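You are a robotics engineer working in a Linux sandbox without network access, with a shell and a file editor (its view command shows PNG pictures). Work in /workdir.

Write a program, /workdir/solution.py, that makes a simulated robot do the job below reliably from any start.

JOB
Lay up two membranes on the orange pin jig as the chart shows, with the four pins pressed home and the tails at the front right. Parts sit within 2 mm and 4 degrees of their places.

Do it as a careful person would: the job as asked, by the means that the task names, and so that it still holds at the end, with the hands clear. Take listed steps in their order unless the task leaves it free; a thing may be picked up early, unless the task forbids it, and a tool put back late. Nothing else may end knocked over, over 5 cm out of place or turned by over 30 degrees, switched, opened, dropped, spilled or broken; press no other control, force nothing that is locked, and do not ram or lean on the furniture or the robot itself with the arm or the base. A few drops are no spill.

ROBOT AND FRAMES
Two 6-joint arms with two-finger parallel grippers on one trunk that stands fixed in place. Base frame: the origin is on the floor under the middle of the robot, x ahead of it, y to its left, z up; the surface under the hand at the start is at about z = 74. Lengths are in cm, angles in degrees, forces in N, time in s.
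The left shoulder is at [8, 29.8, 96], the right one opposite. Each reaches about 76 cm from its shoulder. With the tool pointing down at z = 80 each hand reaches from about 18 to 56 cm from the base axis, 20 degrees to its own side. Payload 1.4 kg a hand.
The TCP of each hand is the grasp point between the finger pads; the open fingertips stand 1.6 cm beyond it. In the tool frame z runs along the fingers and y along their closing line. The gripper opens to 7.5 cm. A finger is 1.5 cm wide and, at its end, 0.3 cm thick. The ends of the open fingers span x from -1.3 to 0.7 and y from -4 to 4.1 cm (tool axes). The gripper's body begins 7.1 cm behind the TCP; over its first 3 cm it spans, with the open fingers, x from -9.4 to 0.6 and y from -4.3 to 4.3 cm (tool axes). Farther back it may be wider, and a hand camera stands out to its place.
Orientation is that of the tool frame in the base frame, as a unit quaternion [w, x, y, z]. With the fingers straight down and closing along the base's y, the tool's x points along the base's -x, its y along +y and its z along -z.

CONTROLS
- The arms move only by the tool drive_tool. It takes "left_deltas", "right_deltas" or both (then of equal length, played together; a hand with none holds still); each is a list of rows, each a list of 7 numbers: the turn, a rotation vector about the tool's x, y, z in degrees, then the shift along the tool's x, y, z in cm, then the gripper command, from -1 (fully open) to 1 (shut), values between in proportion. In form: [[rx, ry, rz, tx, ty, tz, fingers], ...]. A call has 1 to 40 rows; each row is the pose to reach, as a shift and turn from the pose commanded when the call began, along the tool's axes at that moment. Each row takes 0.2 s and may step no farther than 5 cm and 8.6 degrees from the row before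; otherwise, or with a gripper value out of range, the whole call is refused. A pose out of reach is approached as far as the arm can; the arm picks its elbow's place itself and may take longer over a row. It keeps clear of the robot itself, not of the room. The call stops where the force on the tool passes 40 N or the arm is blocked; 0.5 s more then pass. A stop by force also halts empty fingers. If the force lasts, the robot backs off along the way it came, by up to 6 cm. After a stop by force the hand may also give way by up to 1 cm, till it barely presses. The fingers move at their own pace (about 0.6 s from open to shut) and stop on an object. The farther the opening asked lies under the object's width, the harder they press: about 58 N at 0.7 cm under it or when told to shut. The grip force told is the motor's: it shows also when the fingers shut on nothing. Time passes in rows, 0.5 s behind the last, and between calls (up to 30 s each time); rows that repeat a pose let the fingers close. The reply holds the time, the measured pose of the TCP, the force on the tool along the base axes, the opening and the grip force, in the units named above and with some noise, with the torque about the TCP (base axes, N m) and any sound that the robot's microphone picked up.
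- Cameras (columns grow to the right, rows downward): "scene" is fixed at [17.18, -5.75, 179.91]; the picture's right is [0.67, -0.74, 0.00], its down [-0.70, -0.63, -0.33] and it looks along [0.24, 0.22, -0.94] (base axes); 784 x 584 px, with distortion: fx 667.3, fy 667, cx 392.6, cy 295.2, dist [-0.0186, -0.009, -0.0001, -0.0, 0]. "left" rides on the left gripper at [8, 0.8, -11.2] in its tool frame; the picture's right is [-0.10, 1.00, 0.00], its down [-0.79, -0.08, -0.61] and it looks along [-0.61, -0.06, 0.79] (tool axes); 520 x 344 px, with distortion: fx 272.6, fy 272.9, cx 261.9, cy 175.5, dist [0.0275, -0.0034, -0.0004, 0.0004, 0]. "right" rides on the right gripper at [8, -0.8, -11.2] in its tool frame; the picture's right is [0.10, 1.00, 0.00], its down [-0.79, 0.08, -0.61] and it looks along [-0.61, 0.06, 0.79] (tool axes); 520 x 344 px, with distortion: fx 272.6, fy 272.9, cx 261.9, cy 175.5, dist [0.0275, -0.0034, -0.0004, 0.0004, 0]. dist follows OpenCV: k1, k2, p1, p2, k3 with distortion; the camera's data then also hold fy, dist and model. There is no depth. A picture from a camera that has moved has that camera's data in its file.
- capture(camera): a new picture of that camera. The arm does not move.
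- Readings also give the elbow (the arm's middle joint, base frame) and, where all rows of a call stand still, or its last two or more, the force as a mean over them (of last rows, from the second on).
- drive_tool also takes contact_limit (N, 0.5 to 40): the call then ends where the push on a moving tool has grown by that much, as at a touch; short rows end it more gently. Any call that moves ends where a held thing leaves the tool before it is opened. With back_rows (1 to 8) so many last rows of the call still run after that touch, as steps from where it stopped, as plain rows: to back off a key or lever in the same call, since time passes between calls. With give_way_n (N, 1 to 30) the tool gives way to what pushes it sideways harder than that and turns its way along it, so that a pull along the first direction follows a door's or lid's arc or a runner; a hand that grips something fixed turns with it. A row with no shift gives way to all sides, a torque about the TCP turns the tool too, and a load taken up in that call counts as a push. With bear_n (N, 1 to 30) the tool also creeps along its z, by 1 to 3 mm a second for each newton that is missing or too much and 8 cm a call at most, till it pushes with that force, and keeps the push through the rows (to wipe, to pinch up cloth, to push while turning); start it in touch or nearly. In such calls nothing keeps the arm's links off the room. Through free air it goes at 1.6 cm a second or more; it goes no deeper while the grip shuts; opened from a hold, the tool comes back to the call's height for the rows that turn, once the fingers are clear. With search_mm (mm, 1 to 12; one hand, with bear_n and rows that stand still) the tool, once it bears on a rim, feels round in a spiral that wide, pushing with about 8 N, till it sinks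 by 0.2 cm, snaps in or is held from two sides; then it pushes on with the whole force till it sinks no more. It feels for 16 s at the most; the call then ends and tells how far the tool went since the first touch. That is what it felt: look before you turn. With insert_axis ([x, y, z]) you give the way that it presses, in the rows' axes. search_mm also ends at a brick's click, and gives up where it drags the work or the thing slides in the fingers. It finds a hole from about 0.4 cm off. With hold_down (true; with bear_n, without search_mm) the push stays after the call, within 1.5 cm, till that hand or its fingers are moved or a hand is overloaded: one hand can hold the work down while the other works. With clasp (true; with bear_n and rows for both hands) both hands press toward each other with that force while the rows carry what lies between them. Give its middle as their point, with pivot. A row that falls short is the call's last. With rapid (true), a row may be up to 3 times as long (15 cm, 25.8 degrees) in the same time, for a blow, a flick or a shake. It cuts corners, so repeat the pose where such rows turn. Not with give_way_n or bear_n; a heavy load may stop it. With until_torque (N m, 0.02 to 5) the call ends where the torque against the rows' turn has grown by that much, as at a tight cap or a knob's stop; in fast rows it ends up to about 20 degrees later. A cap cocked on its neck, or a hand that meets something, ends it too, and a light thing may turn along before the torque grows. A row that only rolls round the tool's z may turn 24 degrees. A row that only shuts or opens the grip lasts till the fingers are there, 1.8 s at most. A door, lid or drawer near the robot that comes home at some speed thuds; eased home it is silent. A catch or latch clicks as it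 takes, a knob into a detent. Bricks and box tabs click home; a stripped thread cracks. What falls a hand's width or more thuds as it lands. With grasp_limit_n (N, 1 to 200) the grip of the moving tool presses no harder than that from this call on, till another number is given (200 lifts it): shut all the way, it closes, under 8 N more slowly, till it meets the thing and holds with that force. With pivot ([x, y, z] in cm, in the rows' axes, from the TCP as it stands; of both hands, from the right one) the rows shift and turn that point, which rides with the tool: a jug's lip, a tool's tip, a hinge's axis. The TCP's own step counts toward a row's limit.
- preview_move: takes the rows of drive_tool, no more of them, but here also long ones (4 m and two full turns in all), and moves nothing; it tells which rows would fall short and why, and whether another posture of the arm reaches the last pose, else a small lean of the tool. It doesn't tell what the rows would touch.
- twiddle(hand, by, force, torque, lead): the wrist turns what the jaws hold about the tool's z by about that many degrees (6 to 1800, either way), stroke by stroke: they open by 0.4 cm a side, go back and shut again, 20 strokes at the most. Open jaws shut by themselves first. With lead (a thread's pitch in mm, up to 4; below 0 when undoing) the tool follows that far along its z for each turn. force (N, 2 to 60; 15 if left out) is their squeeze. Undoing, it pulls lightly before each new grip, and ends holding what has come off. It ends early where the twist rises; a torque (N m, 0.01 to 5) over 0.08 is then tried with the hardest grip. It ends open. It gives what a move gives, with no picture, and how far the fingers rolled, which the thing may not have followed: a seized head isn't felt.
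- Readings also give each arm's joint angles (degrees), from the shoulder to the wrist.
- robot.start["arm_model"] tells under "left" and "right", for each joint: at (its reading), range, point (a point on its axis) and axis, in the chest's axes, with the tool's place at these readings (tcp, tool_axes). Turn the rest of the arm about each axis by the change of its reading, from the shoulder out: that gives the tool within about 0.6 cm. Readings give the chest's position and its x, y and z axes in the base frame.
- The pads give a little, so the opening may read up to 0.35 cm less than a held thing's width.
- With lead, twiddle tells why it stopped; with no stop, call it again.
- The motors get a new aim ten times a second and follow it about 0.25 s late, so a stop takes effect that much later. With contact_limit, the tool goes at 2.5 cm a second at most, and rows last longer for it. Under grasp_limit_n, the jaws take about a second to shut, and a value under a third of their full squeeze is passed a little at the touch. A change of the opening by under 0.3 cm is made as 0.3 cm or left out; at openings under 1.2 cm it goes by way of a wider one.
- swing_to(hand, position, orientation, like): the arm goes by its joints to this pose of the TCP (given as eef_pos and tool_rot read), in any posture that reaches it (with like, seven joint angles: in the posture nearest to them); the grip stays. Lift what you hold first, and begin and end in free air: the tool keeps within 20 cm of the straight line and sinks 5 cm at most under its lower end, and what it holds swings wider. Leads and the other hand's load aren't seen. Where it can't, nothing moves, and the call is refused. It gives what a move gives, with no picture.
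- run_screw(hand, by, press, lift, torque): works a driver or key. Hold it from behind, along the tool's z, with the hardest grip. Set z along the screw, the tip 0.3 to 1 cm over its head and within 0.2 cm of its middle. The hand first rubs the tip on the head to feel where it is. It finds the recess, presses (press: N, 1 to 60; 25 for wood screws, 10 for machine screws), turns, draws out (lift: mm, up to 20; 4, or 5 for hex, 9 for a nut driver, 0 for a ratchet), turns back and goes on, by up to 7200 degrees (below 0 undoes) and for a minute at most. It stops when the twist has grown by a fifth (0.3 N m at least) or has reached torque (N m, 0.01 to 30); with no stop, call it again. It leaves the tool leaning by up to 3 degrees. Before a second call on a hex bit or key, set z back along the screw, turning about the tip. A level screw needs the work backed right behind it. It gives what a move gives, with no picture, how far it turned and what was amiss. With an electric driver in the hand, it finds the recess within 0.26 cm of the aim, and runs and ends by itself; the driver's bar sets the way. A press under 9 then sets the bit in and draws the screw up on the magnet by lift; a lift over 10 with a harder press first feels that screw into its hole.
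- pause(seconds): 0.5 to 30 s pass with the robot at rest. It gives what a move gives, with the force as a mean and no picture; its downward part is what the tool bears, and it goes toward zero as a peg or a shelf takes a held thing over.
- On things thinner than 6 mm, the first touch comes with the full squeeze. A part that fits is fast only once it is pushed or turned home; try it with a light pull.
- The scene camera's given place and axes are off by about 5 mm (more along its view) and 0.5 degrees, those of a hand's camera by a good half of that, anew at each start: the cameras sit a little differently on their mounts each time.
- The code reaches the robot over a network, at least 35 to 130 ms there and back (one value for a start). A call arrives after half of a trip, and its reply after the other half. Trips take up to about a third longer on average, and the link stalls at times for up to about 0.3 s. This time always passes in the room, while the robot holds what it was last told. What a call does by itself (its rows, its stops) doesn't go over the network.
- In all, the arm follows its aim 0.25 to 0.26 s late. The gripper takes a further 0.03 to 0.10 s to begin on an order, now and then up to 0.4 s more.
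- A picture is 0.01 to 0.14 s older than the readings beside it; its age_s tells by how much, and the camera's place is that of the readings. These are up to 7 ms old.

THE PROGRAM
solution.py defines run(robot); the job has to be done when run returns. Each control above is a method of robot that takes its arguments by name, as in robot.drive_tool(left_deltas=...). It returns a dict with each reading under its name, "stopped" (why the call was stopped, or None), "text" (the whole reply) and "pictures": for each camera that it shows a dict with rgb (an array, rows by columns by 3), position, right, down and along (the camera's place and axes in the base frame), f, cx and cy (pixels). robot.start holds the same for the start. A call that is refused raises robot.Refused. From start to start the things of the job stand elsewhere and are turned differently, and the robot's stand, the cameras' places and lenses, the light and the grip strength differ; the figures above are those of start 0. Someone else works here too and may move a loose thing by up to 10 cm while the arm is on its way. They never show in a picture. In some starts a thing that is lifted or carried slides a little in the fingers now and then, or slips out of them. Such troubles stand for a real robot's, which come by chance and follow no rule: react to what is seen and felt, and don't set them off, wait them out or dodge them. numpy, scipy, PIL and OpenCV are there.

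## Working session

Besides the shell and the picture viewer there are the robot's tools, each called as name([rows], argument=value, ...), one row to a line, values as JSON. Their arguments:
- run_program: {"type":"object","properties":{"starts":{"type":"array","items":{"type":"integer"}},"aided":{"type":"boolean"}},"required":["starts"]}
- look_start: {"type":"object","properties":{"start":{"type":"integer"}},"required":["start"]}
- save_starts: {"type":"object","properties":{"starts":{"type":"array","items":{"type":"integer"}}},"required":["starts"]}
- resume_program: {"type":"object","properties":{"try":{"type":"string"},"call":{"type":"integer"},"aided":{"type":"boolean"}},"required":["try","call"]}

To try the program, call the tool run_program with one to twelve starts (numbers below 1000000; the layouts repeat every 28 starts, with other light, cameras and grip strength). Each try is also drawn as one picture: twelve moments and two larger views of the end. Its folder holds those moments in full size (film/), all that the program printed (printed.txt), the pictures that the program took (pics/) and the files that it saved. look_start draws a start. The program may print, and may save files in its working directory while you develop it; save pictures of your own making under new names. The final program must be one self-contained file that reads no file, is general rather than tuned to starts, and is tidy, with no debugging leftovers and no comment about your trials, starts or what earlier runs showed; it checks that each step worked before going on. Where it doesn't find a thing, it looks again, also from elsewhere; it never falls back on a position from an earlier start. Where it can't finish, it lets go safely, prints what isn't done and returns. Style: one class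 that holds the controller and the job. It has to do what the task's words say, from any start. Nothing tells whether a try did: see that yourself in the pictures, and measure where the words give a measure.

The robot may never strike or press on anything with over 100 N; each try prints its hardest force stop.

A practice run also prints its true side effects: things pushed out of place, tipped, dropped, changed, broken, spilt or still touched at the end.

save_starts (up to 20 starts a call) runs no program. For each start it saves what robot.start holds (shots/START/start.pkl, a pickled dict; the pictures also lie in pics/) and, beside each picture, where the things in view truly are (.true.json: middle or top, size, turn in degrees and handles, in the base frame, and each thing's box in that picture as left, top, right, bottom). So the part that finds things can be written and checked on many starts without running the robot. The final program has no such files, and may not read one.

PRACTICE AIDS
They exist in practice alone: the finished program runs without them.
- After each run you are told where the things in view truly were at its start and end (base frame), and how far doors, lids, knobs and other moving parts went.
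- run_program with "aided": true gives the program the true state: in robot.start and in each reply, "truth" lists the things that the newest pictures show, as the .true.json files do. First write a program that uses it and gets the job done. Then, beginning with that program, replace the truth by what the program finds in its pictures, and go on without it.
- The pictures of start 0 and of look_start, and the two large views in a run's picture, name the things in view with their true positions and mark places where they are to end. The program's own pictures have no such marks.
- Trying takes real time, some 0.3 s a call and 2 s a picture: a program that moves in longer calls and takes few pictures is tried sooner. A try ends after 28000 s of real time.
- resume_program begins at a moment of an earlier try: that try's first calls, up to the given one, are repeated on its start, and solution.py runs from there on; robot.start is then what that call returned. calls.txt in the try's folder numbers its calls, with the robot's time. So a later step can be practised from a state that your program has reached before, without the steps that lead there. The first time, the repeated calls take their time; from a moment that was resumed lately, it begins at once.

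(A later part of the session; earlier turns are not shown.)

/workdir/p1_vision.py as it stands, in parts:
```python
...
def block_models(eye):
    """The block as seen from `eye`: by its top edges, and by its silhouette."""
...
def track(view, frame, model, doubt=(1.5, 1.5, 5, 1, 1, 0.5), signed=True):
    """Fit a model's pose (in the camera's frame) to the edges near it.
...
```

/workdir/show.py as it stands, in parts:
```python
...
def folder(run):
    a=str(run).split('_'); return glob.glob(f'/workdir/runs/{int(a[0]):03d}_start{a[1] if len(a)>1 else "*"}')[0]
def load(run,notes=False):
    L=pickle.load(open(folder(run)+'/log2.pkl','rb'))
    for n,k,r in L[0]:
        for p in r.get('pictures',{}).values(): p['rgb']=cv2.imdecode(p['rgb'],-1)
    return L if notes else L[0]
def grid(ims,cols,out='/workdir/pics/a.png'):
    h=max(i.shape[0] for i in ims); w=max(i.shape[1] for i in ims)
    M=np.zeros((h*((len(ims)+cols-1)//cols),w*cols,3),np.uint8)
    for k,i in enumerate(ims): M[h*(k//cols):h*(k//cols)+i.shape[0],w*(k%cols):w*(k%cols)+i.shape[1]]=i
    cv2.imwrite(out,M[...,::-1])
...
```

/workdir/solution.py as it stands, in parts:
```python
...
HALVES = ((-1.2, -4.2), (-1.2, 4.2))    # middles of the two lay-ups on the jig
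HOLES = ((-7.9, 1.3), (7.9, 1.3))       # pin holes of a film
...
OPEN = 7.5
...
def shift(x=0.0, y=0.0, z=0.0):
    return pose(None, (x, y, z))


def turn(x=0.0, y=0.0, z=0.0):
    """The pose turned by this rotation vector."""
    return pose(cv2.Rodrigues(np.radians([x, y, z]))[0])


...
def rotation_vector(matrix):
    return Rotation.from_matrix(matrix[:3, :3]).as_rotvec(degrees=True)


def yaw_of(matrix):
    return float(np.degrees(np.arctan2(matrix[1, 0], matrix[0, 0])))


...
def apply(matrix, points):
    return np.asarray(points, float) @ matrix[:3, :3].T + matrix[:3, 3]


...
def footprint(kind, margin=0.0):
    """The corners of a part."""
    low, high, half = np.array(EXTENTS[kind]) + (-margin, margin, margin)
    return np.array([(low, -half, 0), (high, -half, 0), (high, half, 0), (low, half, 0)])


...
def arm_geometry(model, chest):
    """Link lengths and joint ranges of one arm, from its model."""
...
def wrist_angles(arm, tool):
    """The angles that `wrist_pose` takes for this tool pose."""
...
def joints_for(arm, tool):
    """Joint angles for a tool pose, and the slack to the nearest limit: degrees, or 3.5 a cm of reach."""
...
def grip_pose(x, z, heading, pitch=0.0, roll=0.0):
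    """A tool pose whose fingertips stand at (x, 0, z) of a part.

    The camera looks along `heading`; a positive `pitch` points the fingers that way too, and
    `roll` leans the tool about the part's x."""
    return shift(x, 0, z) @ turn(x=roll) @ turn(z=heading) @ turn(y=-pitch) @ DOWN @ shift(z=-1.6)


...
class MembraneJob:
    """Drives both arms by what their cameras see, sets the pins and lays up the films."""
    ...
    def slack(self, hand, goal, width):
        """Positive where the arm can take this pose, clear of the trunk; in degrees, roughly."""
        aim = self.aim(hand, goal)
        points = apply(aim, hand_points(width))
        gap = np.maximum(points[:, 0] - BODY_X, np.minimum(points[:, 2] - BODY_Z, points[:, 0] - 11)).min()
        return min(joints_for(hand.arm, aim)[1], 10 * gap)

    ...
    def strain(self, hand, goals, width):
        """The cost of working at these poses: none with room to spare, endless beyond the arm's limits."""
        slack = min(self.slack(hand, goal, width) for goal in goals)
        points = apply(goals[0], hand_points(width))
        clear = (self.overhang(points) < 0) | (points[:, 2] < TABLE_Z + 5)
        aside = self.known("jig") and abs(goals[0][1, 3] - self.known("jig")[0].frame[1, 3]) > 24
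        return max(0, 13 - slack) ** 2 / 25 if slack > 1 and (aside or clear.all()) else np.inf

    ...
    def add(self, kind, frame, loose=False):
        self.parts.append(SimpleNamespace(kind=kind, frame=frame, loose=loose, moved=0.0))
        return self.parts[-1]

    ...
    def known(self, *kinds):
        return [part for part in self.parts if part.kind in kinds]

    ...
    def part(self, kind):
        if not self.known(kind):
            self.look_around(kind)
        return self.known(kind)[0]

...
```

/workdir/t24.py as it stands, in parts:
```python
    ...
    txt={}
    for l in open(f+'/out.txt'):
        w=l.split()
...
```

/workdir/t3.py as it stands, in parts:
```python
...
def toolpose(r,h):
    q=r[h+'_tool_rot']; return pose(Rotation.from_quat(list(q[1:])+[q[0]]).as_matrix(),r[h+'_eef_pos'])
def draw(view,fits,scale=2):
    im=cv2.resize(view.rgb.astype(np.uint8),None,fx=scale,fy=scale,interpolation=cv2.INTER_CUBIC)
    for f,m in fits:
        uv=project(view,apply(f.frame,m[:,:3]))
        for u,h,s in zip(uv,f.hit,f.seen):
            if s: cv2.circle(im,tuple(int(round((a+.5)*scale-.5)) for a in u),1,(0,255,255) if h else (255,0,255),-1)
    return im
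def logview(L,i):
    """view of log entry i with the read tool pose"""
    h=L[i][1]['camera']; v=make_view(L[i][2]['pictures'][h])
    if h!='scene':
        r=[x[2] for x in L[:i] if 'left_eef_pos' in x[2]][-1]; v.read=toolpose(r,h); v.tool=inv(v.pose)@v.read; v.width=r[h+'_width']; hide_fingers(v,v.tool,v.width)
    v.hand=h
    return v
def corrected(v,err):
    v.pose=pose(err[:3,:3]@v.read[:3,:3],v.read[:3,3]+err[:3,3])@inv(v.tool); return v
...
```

```bash
cd /workdir && cat > dig.py <<'E'
"""python3 dig.py RUN_START [from [to]] : the main notes"""
import sys,re
from show import folder
a=sys.argv; lo=int(a[2]) if len(a)>2 else 0; hi=int(a[3]) if len(a)>3 else 1e9; full=len(a)>4
for l in open(folder(a[1])+'/out.txt'):
    w=l.split()
    if not w: continue
    n=w[1] if w[0]=='#' else w[0]
    if n.isdigit() and not lo<=int(n)<=hi: continue
    if not full and len(w)>1 and (w[1] in('holes','over','pecked','load','laid?','survey','force','pin') and w[2]!='plan' or (w[1]=='measure' and w[2]!='failed')): continue
    print(re.sub(r' +',' ',l.rstrip())[:200])
E
python3 dig.py 30_2 0 260 | cut -c1-150 | head -70; echo; python3 dig.py 30_1 95 | head -40
```

```text
16 pin plan 0 0 right 10 3 1.0
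23 approached 2 0.16 0.09 [ 0.16 -0.01 0.3 ] False [-1.1, -1.0, 2.5]
24 empty 0.0
26 pin plan 0 0 right 10 2 0.4
33 approached 2 0.06 0.08 [ 0.11 -0.49 -0.06] False [0.2, -0.7, 2.5]
 # 52 drive_tool ['the right tool went since the first touch: [-0.01, -0.01, -0.52]', 'heard: snap', 'stopped in row 10 (right hand): it sank and bear
53 pressed True [ 0.01 0. -1.02]
55 pin plan 1 0 left 10 1 0.5
65 approached 3 -0.13 0.06 [-0.25 -0.12 -0. ] False [-2.5, 1.9, 1.1]
 # 80 drive_tool ['the left tool went since the first touch: [0.0, 0.0, -0.65]', 'heard: snap', 'stopped in row 10 (left hand): it sank and bears agai
81 pressed True [-0.02 -0. -1.05]
83 pin plan 2 0 right 28 0 2.7
91 approached 2 -0.04 0.05 [0.36 0.1 0.31] False [-0.1, -1.5, 1.7]
 # 106 drive_tool ['the right tool went since the first touch: [1.67, 0.77, -0.7]', 'heard: snap', 'stopped in row 10 (right hand): it sank and bears 
107 pressed True [ 0.02 -0.09 -1.01]
113 stray [36.48 -9.34 74. ] 0.5821031
115 pin plan 3 0 left 20 0 1.3
121 approached 2 -0.01 0.10 [ 0.03 -0.19 -0.04] False [0.2, 0.0, 2.3]
 # 141 drive_tool ['the left tool went since the first touch: [0.0, 0.0, -0.64]', 'heard: snap', 'stopped in row 10 (left hand): it sank and bears aga
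142 pressed True [-0.09 -0.1 -0.95]
155 approached 3 0.16 0.14 [ 0.28 0.41 -0. ] False [4.7, 4.6, 7.8]
 # 159 drive_tool ['right hand out of reach, approached as far as the arm can: row 3 (row 3: joint 4 at its end (1 is at the shoulder); short by 0.8 c
 # 160 drive_tool ['right hand out of reach, approached as far as the arm can: row 3 (row 3: joint 4 at its end (1 is at the shoulder); short by 0.8 c
 # 161 drive_tool ['right hand out of reach, approached as far as the arm can: row 3 (row 3: joint 4 at its end (1 is at the shoulder); short by 0.8 c
 # 163 drive_tool ['right hand out of reach, approached as far as the arm can: row 4 (row 4: joint 4 at its end (1 is at the shoulder); short by 0.6 c
 # 165 drive_tool ['right hand out of reach, approached as far as the arm can: row 2 (row 2: joint 4 at its end (1 is at the shoulder); short by 0.9 c
168 haul [-13.08 1.26] 169
168 stroke jig right [-14.9 0.8 0.69] [-0.83 4.12] 2.1
171 measure failed right jig (np.float64(0.325), np.int64(65))
173 haul [-13.86 2.6 ] 168
173 haul [-3.85 2.6 ] 168
173 film plan green right 1 (0, 0.85, 180, 0, 0) False 3.5
179 approached 2 0.15 0.18 [ 0.24 0.07 -0.1 ] False [2.6, 0.7, 0.6]
197 laid green fit 0.93 [ 0.09 -0.13 -0.04]
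197 film plan green left 0 (2.5, 0.85, 180, 28, 0) False 8.1
204 approached 2 0.07 0.11 [ 0.06 0.01 -0.21] False [-0.3, 1.4, 2.0]
234 laid green fit 0.90 [ 0.04 -0.1 -0.05]
234 film plan white right 1 (0, 0.85, 180, 0, 0) False 3.6
241 approached 2 0.09 0.05 [-0.51 0.04 -0.14] False [-0.4, -1.0, 2.8]
257 laid white fit 0.81 [0.08 0. 0.15]
257 ease rest [-4.3 0. ] 9.184605387254335
257 stroke clear left [-0.04 5.31 0.3 ] [-5. 0.] 1.1
cpu 141

 # 97 drive_tool ['the left tool went since the first touch: [-0.01, 0.01, -0.53]', 'heard: snap', 'stopped in row 10 (left hand): it sank and bears again, or is held from two sides; the commanded pos
98 pressed True [ 0.01 -0. -1.03]
100 pin plan 3 0 right 20 0 1.6
108 approached 2 0.02 0.05 [ 0.04 -0.29 0.16] False [0.0, -0.4, 1.4]
 # 121 drive_tool ['the right tool went since the first touch: [-0.01, 0.0, -0.66]', 'heard: snap', 'stopped in row 10 (right hand): it sank and bears again, or is held from two sides; the commanded p
122 pressed True [-0. 0.02 -1. ]
124 film plan green left 0 (0, 0.85, 0, 28, 0) False 2.8
132 approached 2 0.01 0.13 [ 0.4 -0.07 0.18] False [-1.0, -0.4, 1.7]
147 laid green fit 0.94 [ 0.13 -0.18 -0.14]
147 ease rest [-4.3 0. ] 10.389293756302804
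147 stroke clear right [ 0.13 -4.37 0.3 ] [-5. 0.] 1.2
154 ease rest [-3.6 0. ] 10.389293756302804
154 stroke clear right [-0.58 -4.31 1.03] [-4.3 0. ] 0.2
157 ease rest [-2.9 0. ] 10.389293756302804
157 stroke clear right [-0.36 -4.32 0.31] [-3.6 0. ] 0.2
166 ease rest [-2.2 0. ] 10.389293756302804
166 stroke clear right [-0.66 -4.58 0.94] [-2.9 0. ] 0.2
168 ease jig [-3.72 -2.15] 10.389293756302804
168 haul [-3.72 -2.15] -0
168 stroke jig left [-14.9 5.7 0.69] [-1.22 -3.93] 3.3
176 approached 2 0.05 0.17 [ 0.31 -0.25 -0.24] False [0.1, -1.1, 2.6]
179 pull [-0.05 -0.23 0. ] -0.1
179 haul [-3.98 -1.91] 0
179 stroke jig left [-14.9 -0.41 0.85] [-1.23 -3.93] 1.3
186 approached 2 -0.06 0.04 [0.02 0.32 0.11] False [-3.9, 1.1, 1.5]
189 pull [-0.03 -1.03 0. ] 1.3
189 haul [-3.88 -0.89] -1
189 film plan green right 1 (5, 0.55, 0, 0, 10) False 10.1
199 approached 3 0.06 0.15 [-0.47 0.04 0.28] False [-7.3, 2.0, 1.2]
 # 200 drive_tool ['stopped in row 4 (right hand): the held thing left the tool; the commanded pose is now the measured one']
200 empty grip 4.25
Not finished: a green film could not be laid
cpu 65
```

```bash
cd /workdir && python3 dig.py 30_16 0 200 | cut -c1-170 | head -60
```

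```text
21 pin plan 0 0 left 10 1 0.8
27 approached 2 -0.02 0.07 [ 0.4 -0.25 0.2 ] False [0.8, 1.0, 1.3]
 # 40 drive_tool ['the left tool went since the first touch: [0.01, 0.0, -0.64]', 'heard: snap', 'stopped in row 10 (left hand): it sank and bears again, or is held from 
41 pressed True [-0. -0.05 -1.03]
43 pin plan 1 0 left 10 2 0.8
50 approached 2 -0.12 0.12 [ 0.11 -0.24 0.48] False [-0.7, -0.3, 2.8]
 # 63 drive_tool ['the left tool went since the first touch: [0.01, 0.0, -0.65]', 'heard: snap', 'stopped in row 10 (left hand): it sank and bears again, or is held from 
64 pressed True [-0.03 -0.05 -1.02]
66 pin plan 2 0 left 10 1 0.8
73 approached 2 -0.18 0.16 [1. 0.29 0.23] False [0.0, -0.8, 2.9]
 # 88 drive_tool ['the left tool went since the first touch: [0.0, 0.0, -0.56]', 'heard: snap', 'stopped in row 10 (left hand): it sank and bears again, or is held from t
89 pressed True [ 0.01 -0.01 -0.96]
91 pin plan 3 0 left 0 0 1.3
100 approached 3 -0.16 0.09 [-0.14 0.17 0.05] False [2.4, -2.3, -3.0]
 # 155 drive_tool ['the left tool went since the first touch: [0.02, 0.0, 0.0]']
156 pressed False [-0.15 -0. 0.07]
 # 195 drive_tool ['the left tool went since the first touch: [0.02, 0.01, 0.0]']
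196 pressed False [-0.06 -0.3 0.06]
Not finished: a pin could not be set
cpu 350
```

```bash
cd /workdir && python3 dig.py 30_16 91 160 f | cut -c1-170 | head -70; echo; python3 dig.py 30_1 147 168 f | cut -c1-200 | head -40;  python3 dig.py 30_2 143 173 f | cut -c1-200 | head -40
```

```text
91 pin plan 3 0 left 0 0 1.3
94 measure left block fit 0.99 n 102 [1. 0. 0.95 0. ] tilt 0.6 d [ 0. 0. -0.16] moved [-0.16 0.25 0. ] 0.1 at [22.31 10.12 75.2 ] -84
96 measure left block fit 0.97 n 77 [0.99 0. 0.88 0. ] tilt 0.4 d [0. 0. 0.12] moved [-0.08 -0.01 0. ] 0.3 at [22.29 10.2 75.2 ] -84
98 measure left block fit 0.89 n 66 [0.96 0. 0.29 0. ] tilt 1.5 d [-0. 0. 0.02] moved [-0.36 -0.12 0. ] -0.6 at [22.14 10.55 75.2 ] -85
100 measure left block fit 0.89 n 63 [0.95 0. 0.17 0. ] tilt 0.2 d [ 0. 0. -0.06] moved [-0.11 0.1 0. ] 0.2 at [22.23 10.67 75.2 ] -85
100 approached 3 -0.16 0.09 [-0.14 0.17 0.05] False [2.4, -2.3, -3.0]
102 measure left block fit 0.92 n 67 [0.95 0. 0.67 0. ] tilt 0.4 d [-0. 0. -0.03] moved [-0.14 0.11 0. ] -0.7 at [22.33 10.82 75.2 ] -85
102 pin [0.03 0.34 2.92] [ 0.01 -0.01 -1. ] 0.67
106 measure left jig fit 1.00 n 270 [1. 1. 1. 0.] tilt 1.3 d [0. 0. 0.06] moved [ 0.1 -0.27 0. ] 0.3 at [38.2 9.64 75.2 ] -89
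108 measure left jig fit 1.00 n 261 [1. 1. 1. 0.] tilt 0.1 d [ 0. 0. -0.01] moved [0.08 0.03 0. ] -0.2 at [38.23 9.56 75.2 ] -89
110 measure left jig fit 1.00 n 251 [1. 1. 1. 0.] tilt 0.1 d [0. 0. 0.03] moved [-0.03 0.02 0. ] 0.1 at [38.25 9.59 75.2 ] -89
110 over bush [0. 0.] [0.01 0.05 0.38]
112 measure left jig fit 1.00 n 251 [1. 1. 1. 0.] tilt 0.2 d [-0. 0. 0.07] moved [-0.05 -0.01 0. ] -0.1 at [38.23 9.64 75.2 ] -89
112 pecked [-0.04 0.08 0.07] [4.0, -4.2, 8.3]
114 measure left jig fit 1.00 n 251 [1. 1. 1. 0.] tilt 0.1 d [0. 0. 0.06] moved [0.04 0. 0. ] -0.1 at [38.24 9.61 75.2 ] -90
114 pecked [-0.04 0.08 0.07] [4.4, -3.5, 12.3]
116 measure left jig fit 1.00 n 253 [1. 1. 1. 0.] tilt 0.2 d [ 0. 0. -0.18] moved [-0.02 -0. 0. ] 0.2 at [38.23 9.62 75.2 ] -89
118 measure left jig fit 1.00 n 253 [1. 1. 1. 0.] tilt 0.2 d [ 0. 0. -0.02] moved [0.06 0.02 0. ] -0.2 at [38.25 9.57 75.2 ] -90
120 measure left jig fit 1.00 n 253 [1. 1. 1. 0.] tilt 0.2 d [ 0. -0. -0.02] moved [-0.02 -0.03 0. ] 0.0 at [38.22 9.59 75.2 ] -90
120 over bush [ 0. -0.05] [-0.05 -0.09 0.36]
122 measure left jig fit 1.00 n 247 [1. 1. 0.97 0. ] tilt 0.0 d [0. 0. 0.08] moved [ 0.02 -0. 0. ] 0.1 at [38.22 9.57 75.2 ] -89
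122 pecked [ 0.04 -0.07 0.07] [-3.5, 4.2, 1.3]
124 measure left jig fit 1.00 n 247 [1. 1. 1. 0.] tilt 0.1 d [0. 0. 0.06] moved [-0.13 0.1 0. ] 0.1 at [38.32 9.7 75.2 ] -89
124 pecked [ 0.04 -0.07 0.06] [3.0, -3.9, 8.1]
126 measure left jig fit 1.00 n 250 [1. 1. 1. 0.] tilt 0.0 d [ 0. -0. -0.13] moved [ 0.04 -0.03 0. ] 0.0 at [38.29 9.65 75.2 ] -89
128 measure left jig fit 1.00 n 251 [1. 1. 1. 0.] tilt 0.1 d [ 0. 0. -0.01] moved [-0.04 0.01 0. ] 0.0 at [38.3 9.69 75.2 ] -89
130 measure left jig fit 1.00 n 253 [1. 1. 1. 0.] tilt 0.1 d [0. 0. 0.07] moved [-0.04 0.01 0. ] 0.1 at [38.31 9.73 75.2 ] -89
132 measure left jig fit 1.00 n 256 [1. 1. 1. 0.] tilt 0.2 d [0. 0. 0.03] moved [0.01 0.02 0. ] -0.1 at [38.34 9.72 75.2 ] -89
134 measure left jig fit 1.00 n 257 [1. 1. 1. 0.] tilt 0.1 d [ 0. 0. -0.01] moved [ 0.04 -0.05 0. ] -0.0 at [38.29 9.67 75.2 ] -89
136 measure left jig fit 1.00 n 247 [1. 1. 1. 0.] tilt 0.1 d [ 0. 0. -0.02] moved [ 0.07 -0.08 0. ] -0.2 at [38.21 9.6 75.2 ] -89
136 over bush [-0.1 -0.05] [0.03 0.13 0.14]
138 measure left jig fit 1.00 n 246 [1. 1. 0.97 0. ] tilt 0.1 d [0. 0. 0.1] moved [-0.04 -0. 0. ] 0.1 at [38.21 9.64 75.2 ] -89
138 pecked [-0. 0.09 0.07] [4.9, -5.4, 10.0]
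140 measure left jig fit 1.00 n 247 [1. 1. 1. 0.] tilt 0.2 d [0. 0. 0.08] moved [ 0.01 -0.03 0. ] -0.1 at [38.18 9.64 75.2 ] -89
140 pecked [-0. 0.09 0.06] [0.6, -1.2, 13.2]
142 measure left jig fit 1.00 n 257 [1. 1. 1. 0.] tilt 0.2 d [ 0. 0. -0.22] moved [0.05 0.01 0. ] -0.0 at [38.2 9.58 75.2 ] -89
144 measure left jig fit 1.00 n 258 [1. 1. 1. 0.] tilt 0.1 d [ 0. 0. -0.01] moved [-0.02 0.03 0. ] 0.0 at [38.23 9.6 75.2 ] -89
146 measure left jig fit 1.00 n 254 [1. 1. 1. 0.] tilt 0.1 d [ 0. 0. -0.01] moved [-0.08 0.09 0. ] 0.2 at [38.31 9.68 75.2 ] -89
148 measure left jig fit 1.00 n 250 [1. 0.99 1. 0. ] tilt 0.1 d [ 0. -0. 0.04] moved [-0.05 0.01 0. ] 0.2 at [38.32 9.74 75.2 ] -89
150 measure left jig fit 1.00 n 254 [1. 1. 1. 0.] tilt 0.1 d [ 0. 0. -0.01] moved [0.04 0.03 0. ] -0.2 at [38.35 9.7 75.2 ] -89
150 over bush [-0.1 -0.05] [-0.17 -0.04 0.1 ]
152 measure left jig fit 1.00 n 253 [1. 1. 1. 0.] tilt 0.1 d [0. 0. 0.1] moved [ 0.04 -0.08 0. ] 0.0 at [38.27 9.66 75.2 ] -89
152 pecked [-0.14 -0. 0.06] [-3.7, 2.5, 5.9]
154 measure left jig fit 1.00 n 253 [1. 1. 1. 0.] tilt 0.1 d [0. 0. 0.09] moved [ 0.05 -0.09 0. ] -0.1 at [38.18 9.61 75.2 ] -89
154 pecked [-0.14 -0. 0.06] [-1.4, 1.6, 12.2]
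 # 155 drive_tool ['the left tool went since the first touch: [0.02, 0.0, 0.0]']
156 measure left jig fit 1.00 n 252 [1. 1. 1. 0.] tilt 0.2 d [ 0. 0. -0.01] moved [-0.09 0.11 0. ] 0.1 at [38.29 9.7 75.2 ] -89
156 pressed False [-0.15 -0. 0.07]
158 measure left jig fit 1.00 n 253 [1. 1. 1. 0.] tilt 0.1 d [ 0. 0. -0.23] moved [0.04 0.01 0. ] 0.0 at [38.3 9.66 75.2 ] -89
160 measure left jig fit 1.00 n 244 [1. 1. 1. 0.] tilt 0.0 d [0. 0. 0.01] moved [ 0.07 -0.09 0. ] -0.2 at [38.21 9.59 75.2 ] -89
Not finished: a pin could not be set
cpu 350

147 measure left jig fit 0.70 n 301 [1. 0.43 0.99 0. ] tilt 0.9 d [ 0. 0. -0.19] moved [-0.16 0.15 0. ] 0.3 at [54.58 -0.75 75.2 ] -89
147 laid? 0 0 (np.float64(0.94), 202, array([0.99, 1. , 0.62, 0. ]), array([ 0.13, -0.18, -0.14]), np.True_, False)
147 laid? 1.9 0 (np.float64(0.27), -174, array([0.35, 0.2 , 0.34, 0. ]), array([ 0.23, -0.01, 1.7 ]), np.True_, False)
147 laid? 0 1.9 (np.float64(0.38), -106, array([0.4 , 0.38, 0.38, 0. ]), array([ 0.19, -0.36, 1.69]), np.True_, False)
147 laid? 1.9 1.9 (np.float64(0.28), -178, array([0.5 , 0.21, 0.12, 0. ]), array([0.25, 2.06, 2.2 ]), np.True_, False)
147 laid green fit 0.94 [ 0.13 -0.18 -0.14]
147 ease rest [-4.3 0. ] 10.389293756302804
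147 stroke clear right [ 0.13 -4.37 0.3 ] [-5. 0.] 1.2
150 measure right clear fit 1.00 n 208 [1. 0.99 1. 0. ] tilt 1.3 d [0. 0. 0.] moved [ 0.6 -0.14 -0.03] -0.3 at [ 50.91 -28.9 76.02] -99
152 measure right clear fit 0.98 n 161 [1. 0.94 1. 0. ] tilt 1.2 d [0. 0. 0.] moved [ 0.07 0.19 -0.03] -0.2 at [ 51.09 -29. 75.99] -99
154 measure right clear fit 0.93 n 128 [0.98 0.84 1. 0. ] tilt 13.7 d [0. 0. 0.] moved [0.03 0.01 0.36] 0.3 at [ 51.09 -29.04 76.35] -99
154 ease rest [-3.6 0. ] 10.389293756302804
154 stroke clear right [-0.58 -4.31 1.03] [-4.3 0. ] 0.2
157 measure right clear fit 0.98 n 209 [1. 0.96 1. 0. ] tilt 0.9 d [0. 0. 0.] moved [-0.22 -0.19 -0.29] 0.2 at [ 51.01 -28.8 76.03] -99
157 ease rest [-2.9 0. ] 10.389293756302804
157 stroke clear right [-0.36 -4.32 0.31] [-3.6 0. ] 0.2
158 measure right clear fit 1.00 n 213 [1. 1. 1. 0.] tilt 0.9 d [0. 0. 0.] moved [ 0.01 -0.03 -0.02] 0.0 at [ 50.98 -28.81 76.01] -99
160 measure right clear fit 0.96 n 161 [1. 0.91 1. 0. ] tilt 1.2 d [0. 0. 0.] moved [0.13 0.18 0.04] 0.0 at [ 51.14 -28.97 76.04] -99
162 measure right clear fit 0.95 n 144 [1. 0.88 1. 0. ] tilt 8.9 d [0. 0. 0.] moved [0.21 0.03 0.21] -0.2 at [ 51.14 -29.18 76.24] -99
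164 measure right clear fit 0.95 n 144 [0.98 0.9 1. 0. ] tilt 0.6 d [0. 0. 0.] moved [-0.12 0.01 -0.37] 0.3 at [ 51.23 -29.07 75.88] -99
166 measure right clear fit 0.96 n 135 [1. 0.9 1. 0. ] tilt 10.5 d [0. 0. 0.] moved [0.09 0.09 0.37] -0.2 at [ 51.31 -29.17 76.25] -99
166 ease rest [-2.2 0. ] 10.389293756302804
166 stroke clear right [-0.66 -4.58 0.94] [-2.9 0. ] 0.2
168 measure right clear fit 0.99 n 205 [1. 0.97 1. 0. ] tilt 1.0 d [0. 0. 0.] moved [-0.11 -0.05 -0.12] 0.1 at [ 51.3 -29.06 76.12] -99
168 ease jig [-3.72 -2.15] 10.389293756302804
168 haul [-3.72 -2.15] -0
168 stroke jig left [-14.9 5.7 0.69] [-1.22 -3.93] 3.3
Not finished: a green film could not be laid
cpu 65
149 measure right block fit 1.00 n 111 [1. 0. 1. 0.] tilt 2.5 d [ 0. 0. -1.37] moved [-0.03 -0.08 0. ] -0.4 at [33.07 4.61 75.2 ] -86
151 measure right block fit 0.95 n 109 [0.93 0. 1. 0. ] tilt 1.0 d [ 0. 0. -0.12] moved [-0.08 0.03 0. ] -0.0 at [33.09 4.69 75.2 ] -86
153 measure right block fit 0.96 n 111 [0.95 0. 1. 0. ] tilt 1.0 d [0. 0. 0.05] moved [ 0.05 -0.03 0. ] -0.3 at [33.07 4.64 75.2 ] -87
155 measure right block fit 0.95 n 110 [0.93 0. 1. 0. ] tilt 0.1 d [0. 0. 0.06] moved [ 0.08 -0.01 0. ] -0.1 at [33.06 4.56 75.2 ] -87
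155 approached 3 0.16 0.14 [ 0.28 0.41 -0. ] False [4.7, 4.6, 7.8]
 # 159 drive_tool ['right hand out of reach, approached as far as the arm can: row 3 (row 3: joint 4 at its end (1 is at the shoulder); short by 0.8 cm and 6.0 degrees)']
 # 160 drive_tool ['right hand out of reach, approached as far as the arm can: row 3 (row 3: joint 4 at its end (1 is at the shoulder); short by 0.8 cm and 6.0 degrees)']
 # 161 drive_tool ['right hand out of reach, approached as far as the arm can: row 3 (row 3: joint 4 at its end (1 is at the shoulder); short by 0.8 cm and 6.0 degrees)']
162 measure right jig fit 0.99 n 165 [0.94 1. 1. 0. ] tilt 1.1 d [ 0. -0. -0.07] moved [-1.25 0.21 0. ] -1.2 at [54.66 0.96 75.2 ] 101
 # 163 drive_tool ['right hand out of reach, approached as far as the arm can: row 4 (row 4: joint 4 at its end (1 is at the shoulder); short by 0.6 cm and 4.0 degrees)']
 # 165 drive_tool ['right hand out of reach, approached as far as the arm can: row 2 (row 2: joint 4 at its end (1 is at the shoulder); short by 0.9 cm and 0.0 degrees)']
168 measure right block fit 1.00 n 126 [1. 0. 1. 0.] tilt 5.5 d [ 0. -0. -1.56] moved [-3.41 0.53 0. ] -0.4 at [40.61 5.2 76.4 ] -134
168 haul [-13.08 1.26] 169
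168 stroke jig right [-14.9 0.8 0.69] [-0.83 4.12] 2.1
171 measure failed right jig (np.float64(0.325), np.int64(65))
173 measure right jig fit 0.69 n 310 [0.59 0.91 0.28 0. ] tilt 4.8 d [0. 0. 2.37] moved [-1.46 -0.5 0. ] 0.4 at [55.44 -0.37 75.2 ] 102
173 haul [-13.86 2.6 ] 168
173 haul [-3.85 2.6 ] 168
173 film plan green right 1 (0, 0.85, 180, 0, 0) False 3.5
cpu 141
```

```bash
cd /workdir && python3 dig.py 30_2 143 173 f | cut -c1-220 | grep -v measure; python3 show.py 30_2 3 0.8 155 162 166 168 170 171 172 173 175; cp pics/a.png pics/b.png;  python3 show.py 30_1 3 0.8 150 152 154 157 160 162 164 166 199; cp pics/a.png pics/c.png; python3 show.py 30_16 3 0.9 94 96 98 100 102 106 110 114 156
```

```text
155 approached 3 0.16 0.14 [ 0.28 0.41 -0. ] False [4.7, 4.6, 7.8]
 # 159 drive_tool ['right hand out of reach, approached as far as the arm can: row 3 (row 3: joint 4 at its end (1 is at the shoulder); short by 0.8 cm and 6.0 degrees)']
 # 160 drive_tool ['right hand out of reach, approached as far as the arm can: row 3 (row 3: joint 4 at its end (1 is at the shoulder); short by 0.8 cm and 6.0 degrees)']
 # 161 drive_tool ['right hand out of reach, approached as far as the arm can: row 3 (row 3: joint 4 at its end (1 is at the shoulder); short by 0.8 cm and 6.0 degrees)']
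 # 163 drive_tool ['right hand out of reach, approached as far as the arm can: row 4 (row 4: joint 4 at its end (1 is at the shoulder); short by 0.6 cm and 4.0 degrees)']
 # 165 drive_tool ['right hand out of reach, approached as far as the arm can: row 2 (row 2: joint 4 at its end (1 is at the shoulder); short by 0.9 cm and 0.0 degrees)']
168 haul [-13.08 1.26] 169
168 stroke jig right [-14.9 0.8 0.69] [-0.83 4.12] 2.1
173 haul [-13.86 2.6 ] 168
173 haul [-3.85 2.6 ] 168
173 film plan green right 1 (0, 0.85, 180, 0, 0) False 3.5
cpu 141
```

View /workdir/pics/b.png

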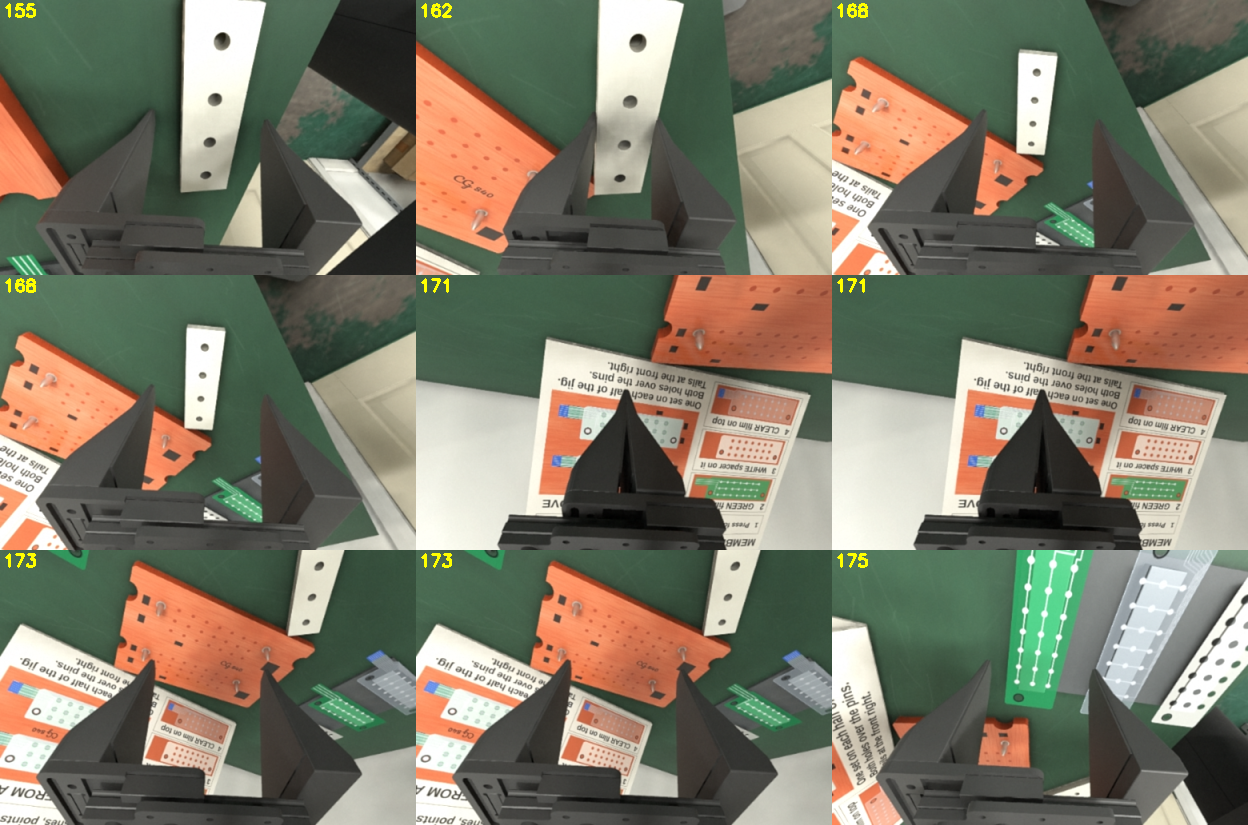

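View /workdir/pics/c.png

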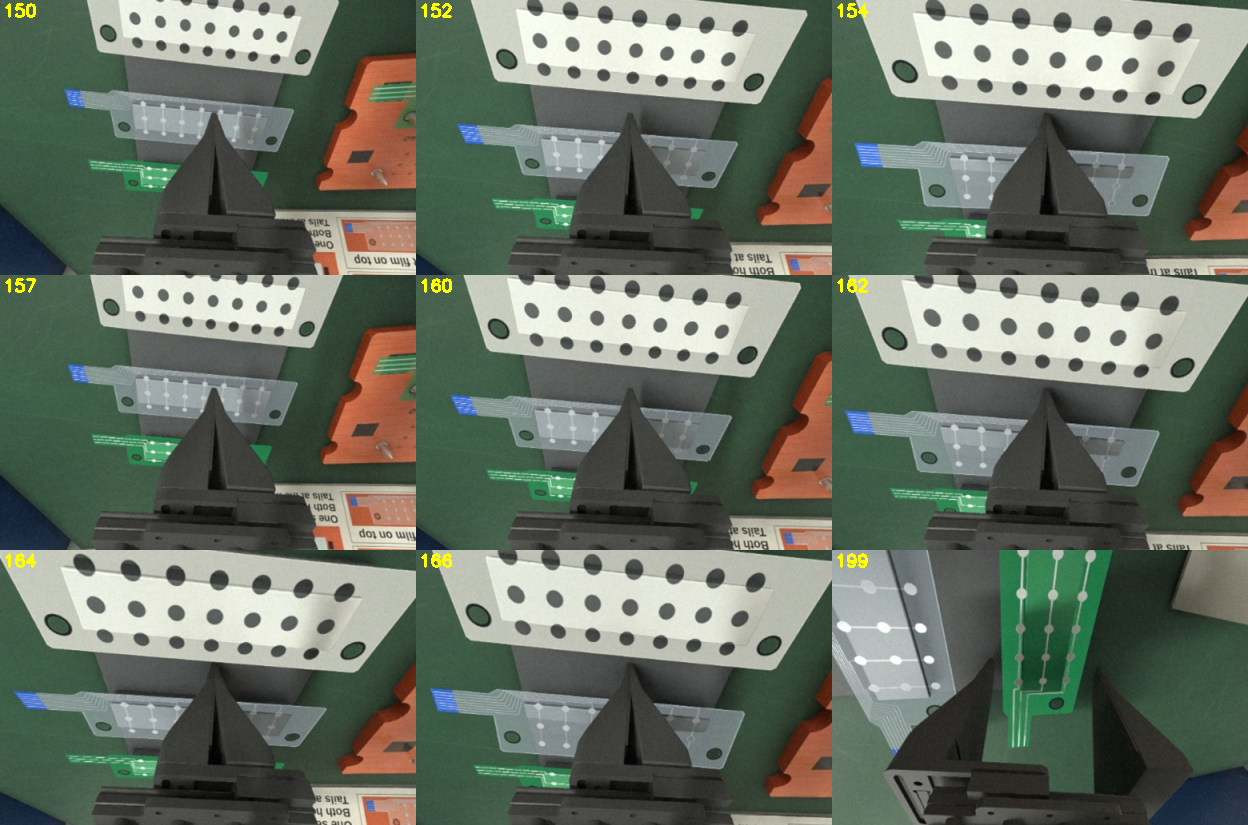

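View /workdir/pics/a.png

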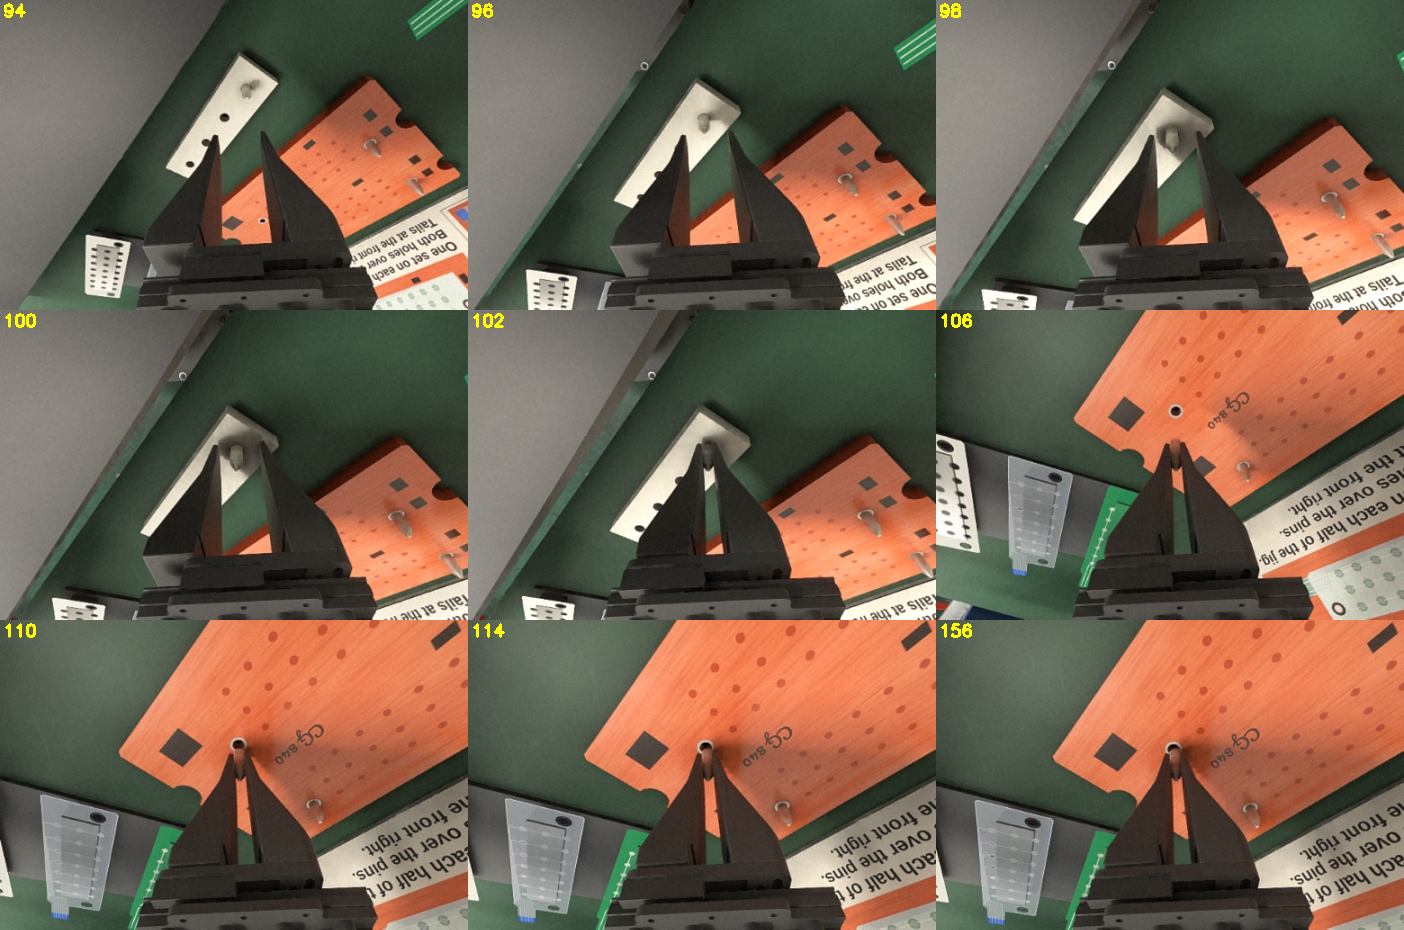

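```bash
cd /workdir && cat > t26.py <<'E'
from solution import *
from show import load
from t3 import toolpose
import sys
L,N=load(sys.argv[1],True); h=sys.argv[2]
arm=arm_geometry(L[0][2]['arm_model'][h],np.array(L[0][2]['chest position']))
print(arm.ranges.T)
for i in range(int(sys.argv[3]),int(sys.argv[4])):
    n,k,r=L[i]
    if n=='drive_tool':
        T=toolpose(r,h); print(i,r['t'],len(k.get(h+'_deltas',[])),T[:3,3],wrist_angles(arm,T),np.array(r[h+'_joint angles']),'%.1f'%joints_for(arm,T)[1],r[h+'_width'],r[h+'_force'])
E
python3 t26.py 30_2 right 150 170; python3 t26.py 30_16 left 150 158
```

```text
[[-148.  -88.    2.  -88.    2. -118.]
 [ 173.  118.  175.   88.  178.  118.]]
150 224.5 4 [33.49  4.28 78.85] [ 51.73 -12.25   9.67 -46.59] [ 51.7  70.9   0.   38.9  82.4  80.3 -46.5] 3.5 7.5 [-4.1, -7.1, 1.3]
152 226.2 3 [33.58  4.34 76.9 ] [ 51.6  -13.01   9.78 -45.9 ] [ 51.6  74.7   0.   36.   82.3  80.3 -45.9] 2.6 7.49 [-1.8, -3.4, 5.5]
154 227.6 2 [33.52  4.27 76.76] [ 52.02 -12.41   8.59 -45.29] [ 52.1  73.1   0.   39.4  79.9  81.4 -45.4] 3.7 7.49 [4.7, 4.6, 7.8]
156 229.8 4 [33.83  4.31 76.45] [ 51.98 -11.64   7.96 -45.29] [ 52.   72.7   0.   40.7  78.2  82.1 -45.3] 4.1 3.99 [-1.7, -1.7, 3.3]
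157 230.7 1 [33.72  4.27 77.1 ] [ 51.93 -12.09   8.31 -45.4 ] [ 52.   73.    0.   38.8  80.4  81.7 -45.3] 3.7 3.99 [6.1, 7.5, -2.2]
158 231.7 2 [33.62  4.18 80.6 ] [ 51.94 -12.55   8.35 -45.35] [ 51.9  71.4   0.   34.   87.2  81.7 -45.4] 0.8 3.99 [1.7, 2.2, -3.1]
159 232.9 22 [34.6   3.84 80.87] [ 50.07 -11.04   8.03 -35.57] [ 50.1  72.6   0.   30.9  87.4  82.  -35.6] 0.1 3.99 [4.0, 6.1, -0.9]
160 234.3 22 [35.76  3.31 80.72] [ 47.97  -9.94   7.23 -25.74] [ 48.   75.3   0.   25.9  88.7  82.8 -25.8] -0.9 3.99 [3.2, 4.0, -0.2]
161 235.5 22 [36.97  2.89 80.67] [ 45.91  -8.04   6.42 -16.12] [ 45.9  75.6   0.   25.1  87.4  83.5 -16.1] 0.3 3.99 [2.4, 3.0, -0.4]
163 237.4 23 [38.16  2.55 80.19] [43.88 -6.92  5.65 -6.05] [43.9 79.1  0.  19.1 88.8 84.3 -6.1] -0.4 3.99 [-2.4, -0.8, 1.4]
164 238.8 3 [38.12  2.49 80.16] [43.89 -7.07  5.57 -6.14] [43.9 78.4  0.  20.5 88.1 84.4 -6.1] -0.3 5.49 [2.5, 2.2, -1.0]
165 239.9 3 [38.14  2.4  81.06] [43.78 -6.82  5.6  -6.13] [43.8 76.9  0.  21.4 88.6 84.4 -6.1] -0.6 5.49 [3.7, 2.8, -2.7]
166 241.0 2 [37.28  1.58 84.75] [43.78 -5.59  5.66 -6.28] [43.8 65.   0.  36.3 84.2 84.4 -6.2] 2.8 5.49 [-7.6, -7.2, -0.4]
167 242.2 3 [36.07  0.68 90.06] [45.13  4.11  2.12 -3.61] [45.1 44.1  0.  61.1 70.7 87.8 -3.6] 14.3 7.49 [0.4, -1.2, -2.5]
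169 245.2 9 [ 56.76 -14.1   86.06] [16.8  30.67  1.04  3.4 ] [16.8 43.8  0.  73.9 31.7 89.   3.4] 23.7 0.0 [1.2, -0.7, 1.7]
[[-148.  -88.    2.  -88.    2. -118.]
 [ 173.  118.  175.   88.  178.  118.]]
151 200.2 3 [35.69  2.16 78.03] [-42.62   0.49  -2.02   2.55] [42.6 49.8  0.  79.7 50.  87.9 -2.6] 28.3 0.67 [-3.7, 2.5, 5.9]
153 201.9 3 [35.59  2.11 77.94] [-42.75   0.39  -2.05   2.53] [42.7 49.9  0.  79.8 49.9 88.  -2.6] 28.4 0.67 [-1.4, 1.6, 12.2]
155 219.2 10 [35.73  2.2  77.95] [-42.57   0.12  -2.03   2.86] [42.6 50.3  0.  79.  50.7 88.  -2.9] 27.9 0.67 [2.7, -1.9, 10.9]
157 220.8 2 [35.75  2.16 78.26] [-42.61   0.23  -1.99   2.82] [42.6 49.9  0.  79.  50.9 88.  -2.9] 27.7 0.67 [3.5, -3.8, -2.0]
```

```bash
cd /workdir && cat > mock.py <<'E'
from solution import *
from show import load
def mock(run,call):
    """the job's state at the last note before this call"""
    L,N=load(run,True)
    job=MembraneJob(SimpleNamespace(start=L[0][2])); job.note=lambda *a:None
    n=[n for n in N if n[0]<=call][-1]
    job.state=[x[2] for x in L[:call+1] if 'left_eef_pos' in x[2]][-1]
    for h,(e,ld),m in zip(job.hands,n[2],n[5]):
        h.error=e; h.mount=m; h.gauged=True
    for k,f in n[3]: job.add(k,f)
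    job.laid=[x if isinstance(x,int) else len(x) for x in n[4]]
    jig=job.part('jig'); job.wall=apply(jig.frame,footprint('jig'))[:,0].max()+2
    job.front=min(apply(p.frame,footprint(p.kind))[:,0].min() for p in job.known('block','rest'))
    return job,L,N
E
cat > t27.py <<'E'
from mock import *
job,L,N=mock('30_2',143)
block=job.part('block'); goal=job.part('jig').frame@shift(HALVES[0][0],HOLES[0][1],1.2)
print(block.frame[:3,3],goal[:3,3],yaw_of(block.frame),yaw_of(goal))
for h in job.hands:
  print(h.name,h.error[:3,3],rotation_vector(h.error))
  for heading in (0,180):
    for pitch,roll in ((0,0),(15,0),(-15,0),(0,10),(0,-10)):
      g=grip_pose(0,-.7,heading,pitch,roll)
      print('  ',heading,pitch,roll,['%.1f'%job.slack(h,f@g,OPEN) for f in (block.frame,goal,goal@turn(z=180))],['%.1f'%job.strain(h,[block.frame@g,f@g],OPEN) for f in (goal,goal@turn(z=180))])
E
python3 t27.py
```

```text
[33.15  4.58 75.2 ] [53.59  0.77 76.4 ] -85.8030153522333 102.6044316082219
left [ 0.39 -0.2   0.  ] [-3.23  0.88 -0.63]
   0 0 0 ['43.2', '-14.4', '-20.6'] ['inf', 'inf']
   0 15 0 ['61.2', '-19.8', '-3.5'] ['inf', 'inf']
   0 -15 0 ['25.1', '-10.9', '-37.5'] ['inf', 'inf']
   0 0 10 ['52.0', '-12.2', '-10.5'] ['inf', 'inf']
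   0 0 -10 ['33.6', '-16.0', '-30.9'] ['inf', 'inf']
   180 0 0 ['-16.6', '-20.6', '-14.4'] ['inf', 'inf']
   180 15 0 ['-23.5', '-3.5', '-19.8'] ['inf', 'inf']
   180 -15 0 ['-10.9', '-37.5', '-10.9'] ['inf', 'inf']
   180 0 10 ['-19.8', '-30.9', '-16.0'] ['inf', 'inf']
   180 0 -10 ['-13.1', '-10.5', '-12.2'] ['inf', 'inf']
right [-0.12  0.43  0.96] [ 0.14 -4.55 -3.02]
   0 0 0 ['-10.4', '-22.1', '-13.7'] ['inf', 'inf']
   0 15 0 ['-15.6', '-15.3', '-20.1'] ['inf', 'inf']
   0 -15 0 ['-6.6', '-30.2', '-9.3'] ['inf', 'inf']
   0 0 10 ['-13.3', '-36.5', '1.6'] ['inf', 'inf']
   0 0 -10 ['-7.0', '-7.6', '-28.6'] ['inf', 'inf']
   180 0 0 ['18.3', '-13.7', '-22.1'] ['inf', 'inf']
   180 15 0 ['34.6', '-20.1', '-15.3'] ['inf', 'inf']
   180 -15 0 ['1.8', '-9.3', '-30.2'] ['inf', 'inf']
   180 0 10 ['28.7', '-28.6', '-7.6'] ['inf', 'inf']
   180 0 -10 ['7.4', '1.6', '-36.5'] ['5.2', 'inf']
```

```bash
cd /workdir && cat > t28.py <<'E'
from mock import *
from t3 import logview,corrected,draw
from show import grid
job,L,N=mock('30_16',96); ims=[]
prior=[f for k,f in [n for n in N if n[0]==98][0][3] if k=='block'][0]
for i in (98,100,102):
    n=[n for n in N if n[0]==i and n[1]=='measure'][0]
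    v=logview(L,i); v.tool=n[5][0]; corrected(v,n[2][0][0])
    e=inv(v.pose)@prior; eye=inv(e)[:3,3]
    top,sil=block_models(eye); both=np.vstack([top,sil[sil[:,2]<-1]])
    for name,m in (('top',top),('sil',sil),('both',both)):
        f=track(v,e,m,(1.5,1.5,8,2,2,.6)); f=track(v,f.frame,m,(1.5,1.5,8,2,2,.6))
        print(i,name,'%.0f %.2f'%(f.score,f.fit),np.array(f.share),(inv(e)@f.frame)[:3,3])
        ims.append(draw(v,[(f,m)],3)[200:800,450:1000])
grid([cv2.resize(i,None,fx=.7,fy=.7) for i in ims[:6]],3)
E
python3 t28.py
```

```text
98 top 56 0.92 [0.95 0.   0.5  0.  ] [-0.3  -0.09 -0.08]
98 sil 52 0.92 [0.98 0.   0.17 0.  ] [ 0.4   0.36 -0.94]
98 both 62 0.82 [0.86 0.   0.   0.  ] [ 0.37  0.11 -0.79]
100 top 19 0.81 [0.93 0.   0.14 0.  ] [-0.45  0.01 -0.01]
100 sil 30 0.86 [0.95 0.   0.29 0.  ] [ 0.33  0.49 -0.93]
100 both 9 0.69 [0.77 0.   0.   0.  ] [ 0.21  0.36 -0.65]
102 top 59 0.98 [0.98 0.   0.   0.  ] [-0.2   0.13 -0.1 ]
102 sil 57 0.98 [1. 0. 0. 0.] [ 0.14  0.58 -0.74]
102 both 62 0.81 [0.82 0.   0.   0.  ] [ 0.12  0.33 -0.6 ]
```

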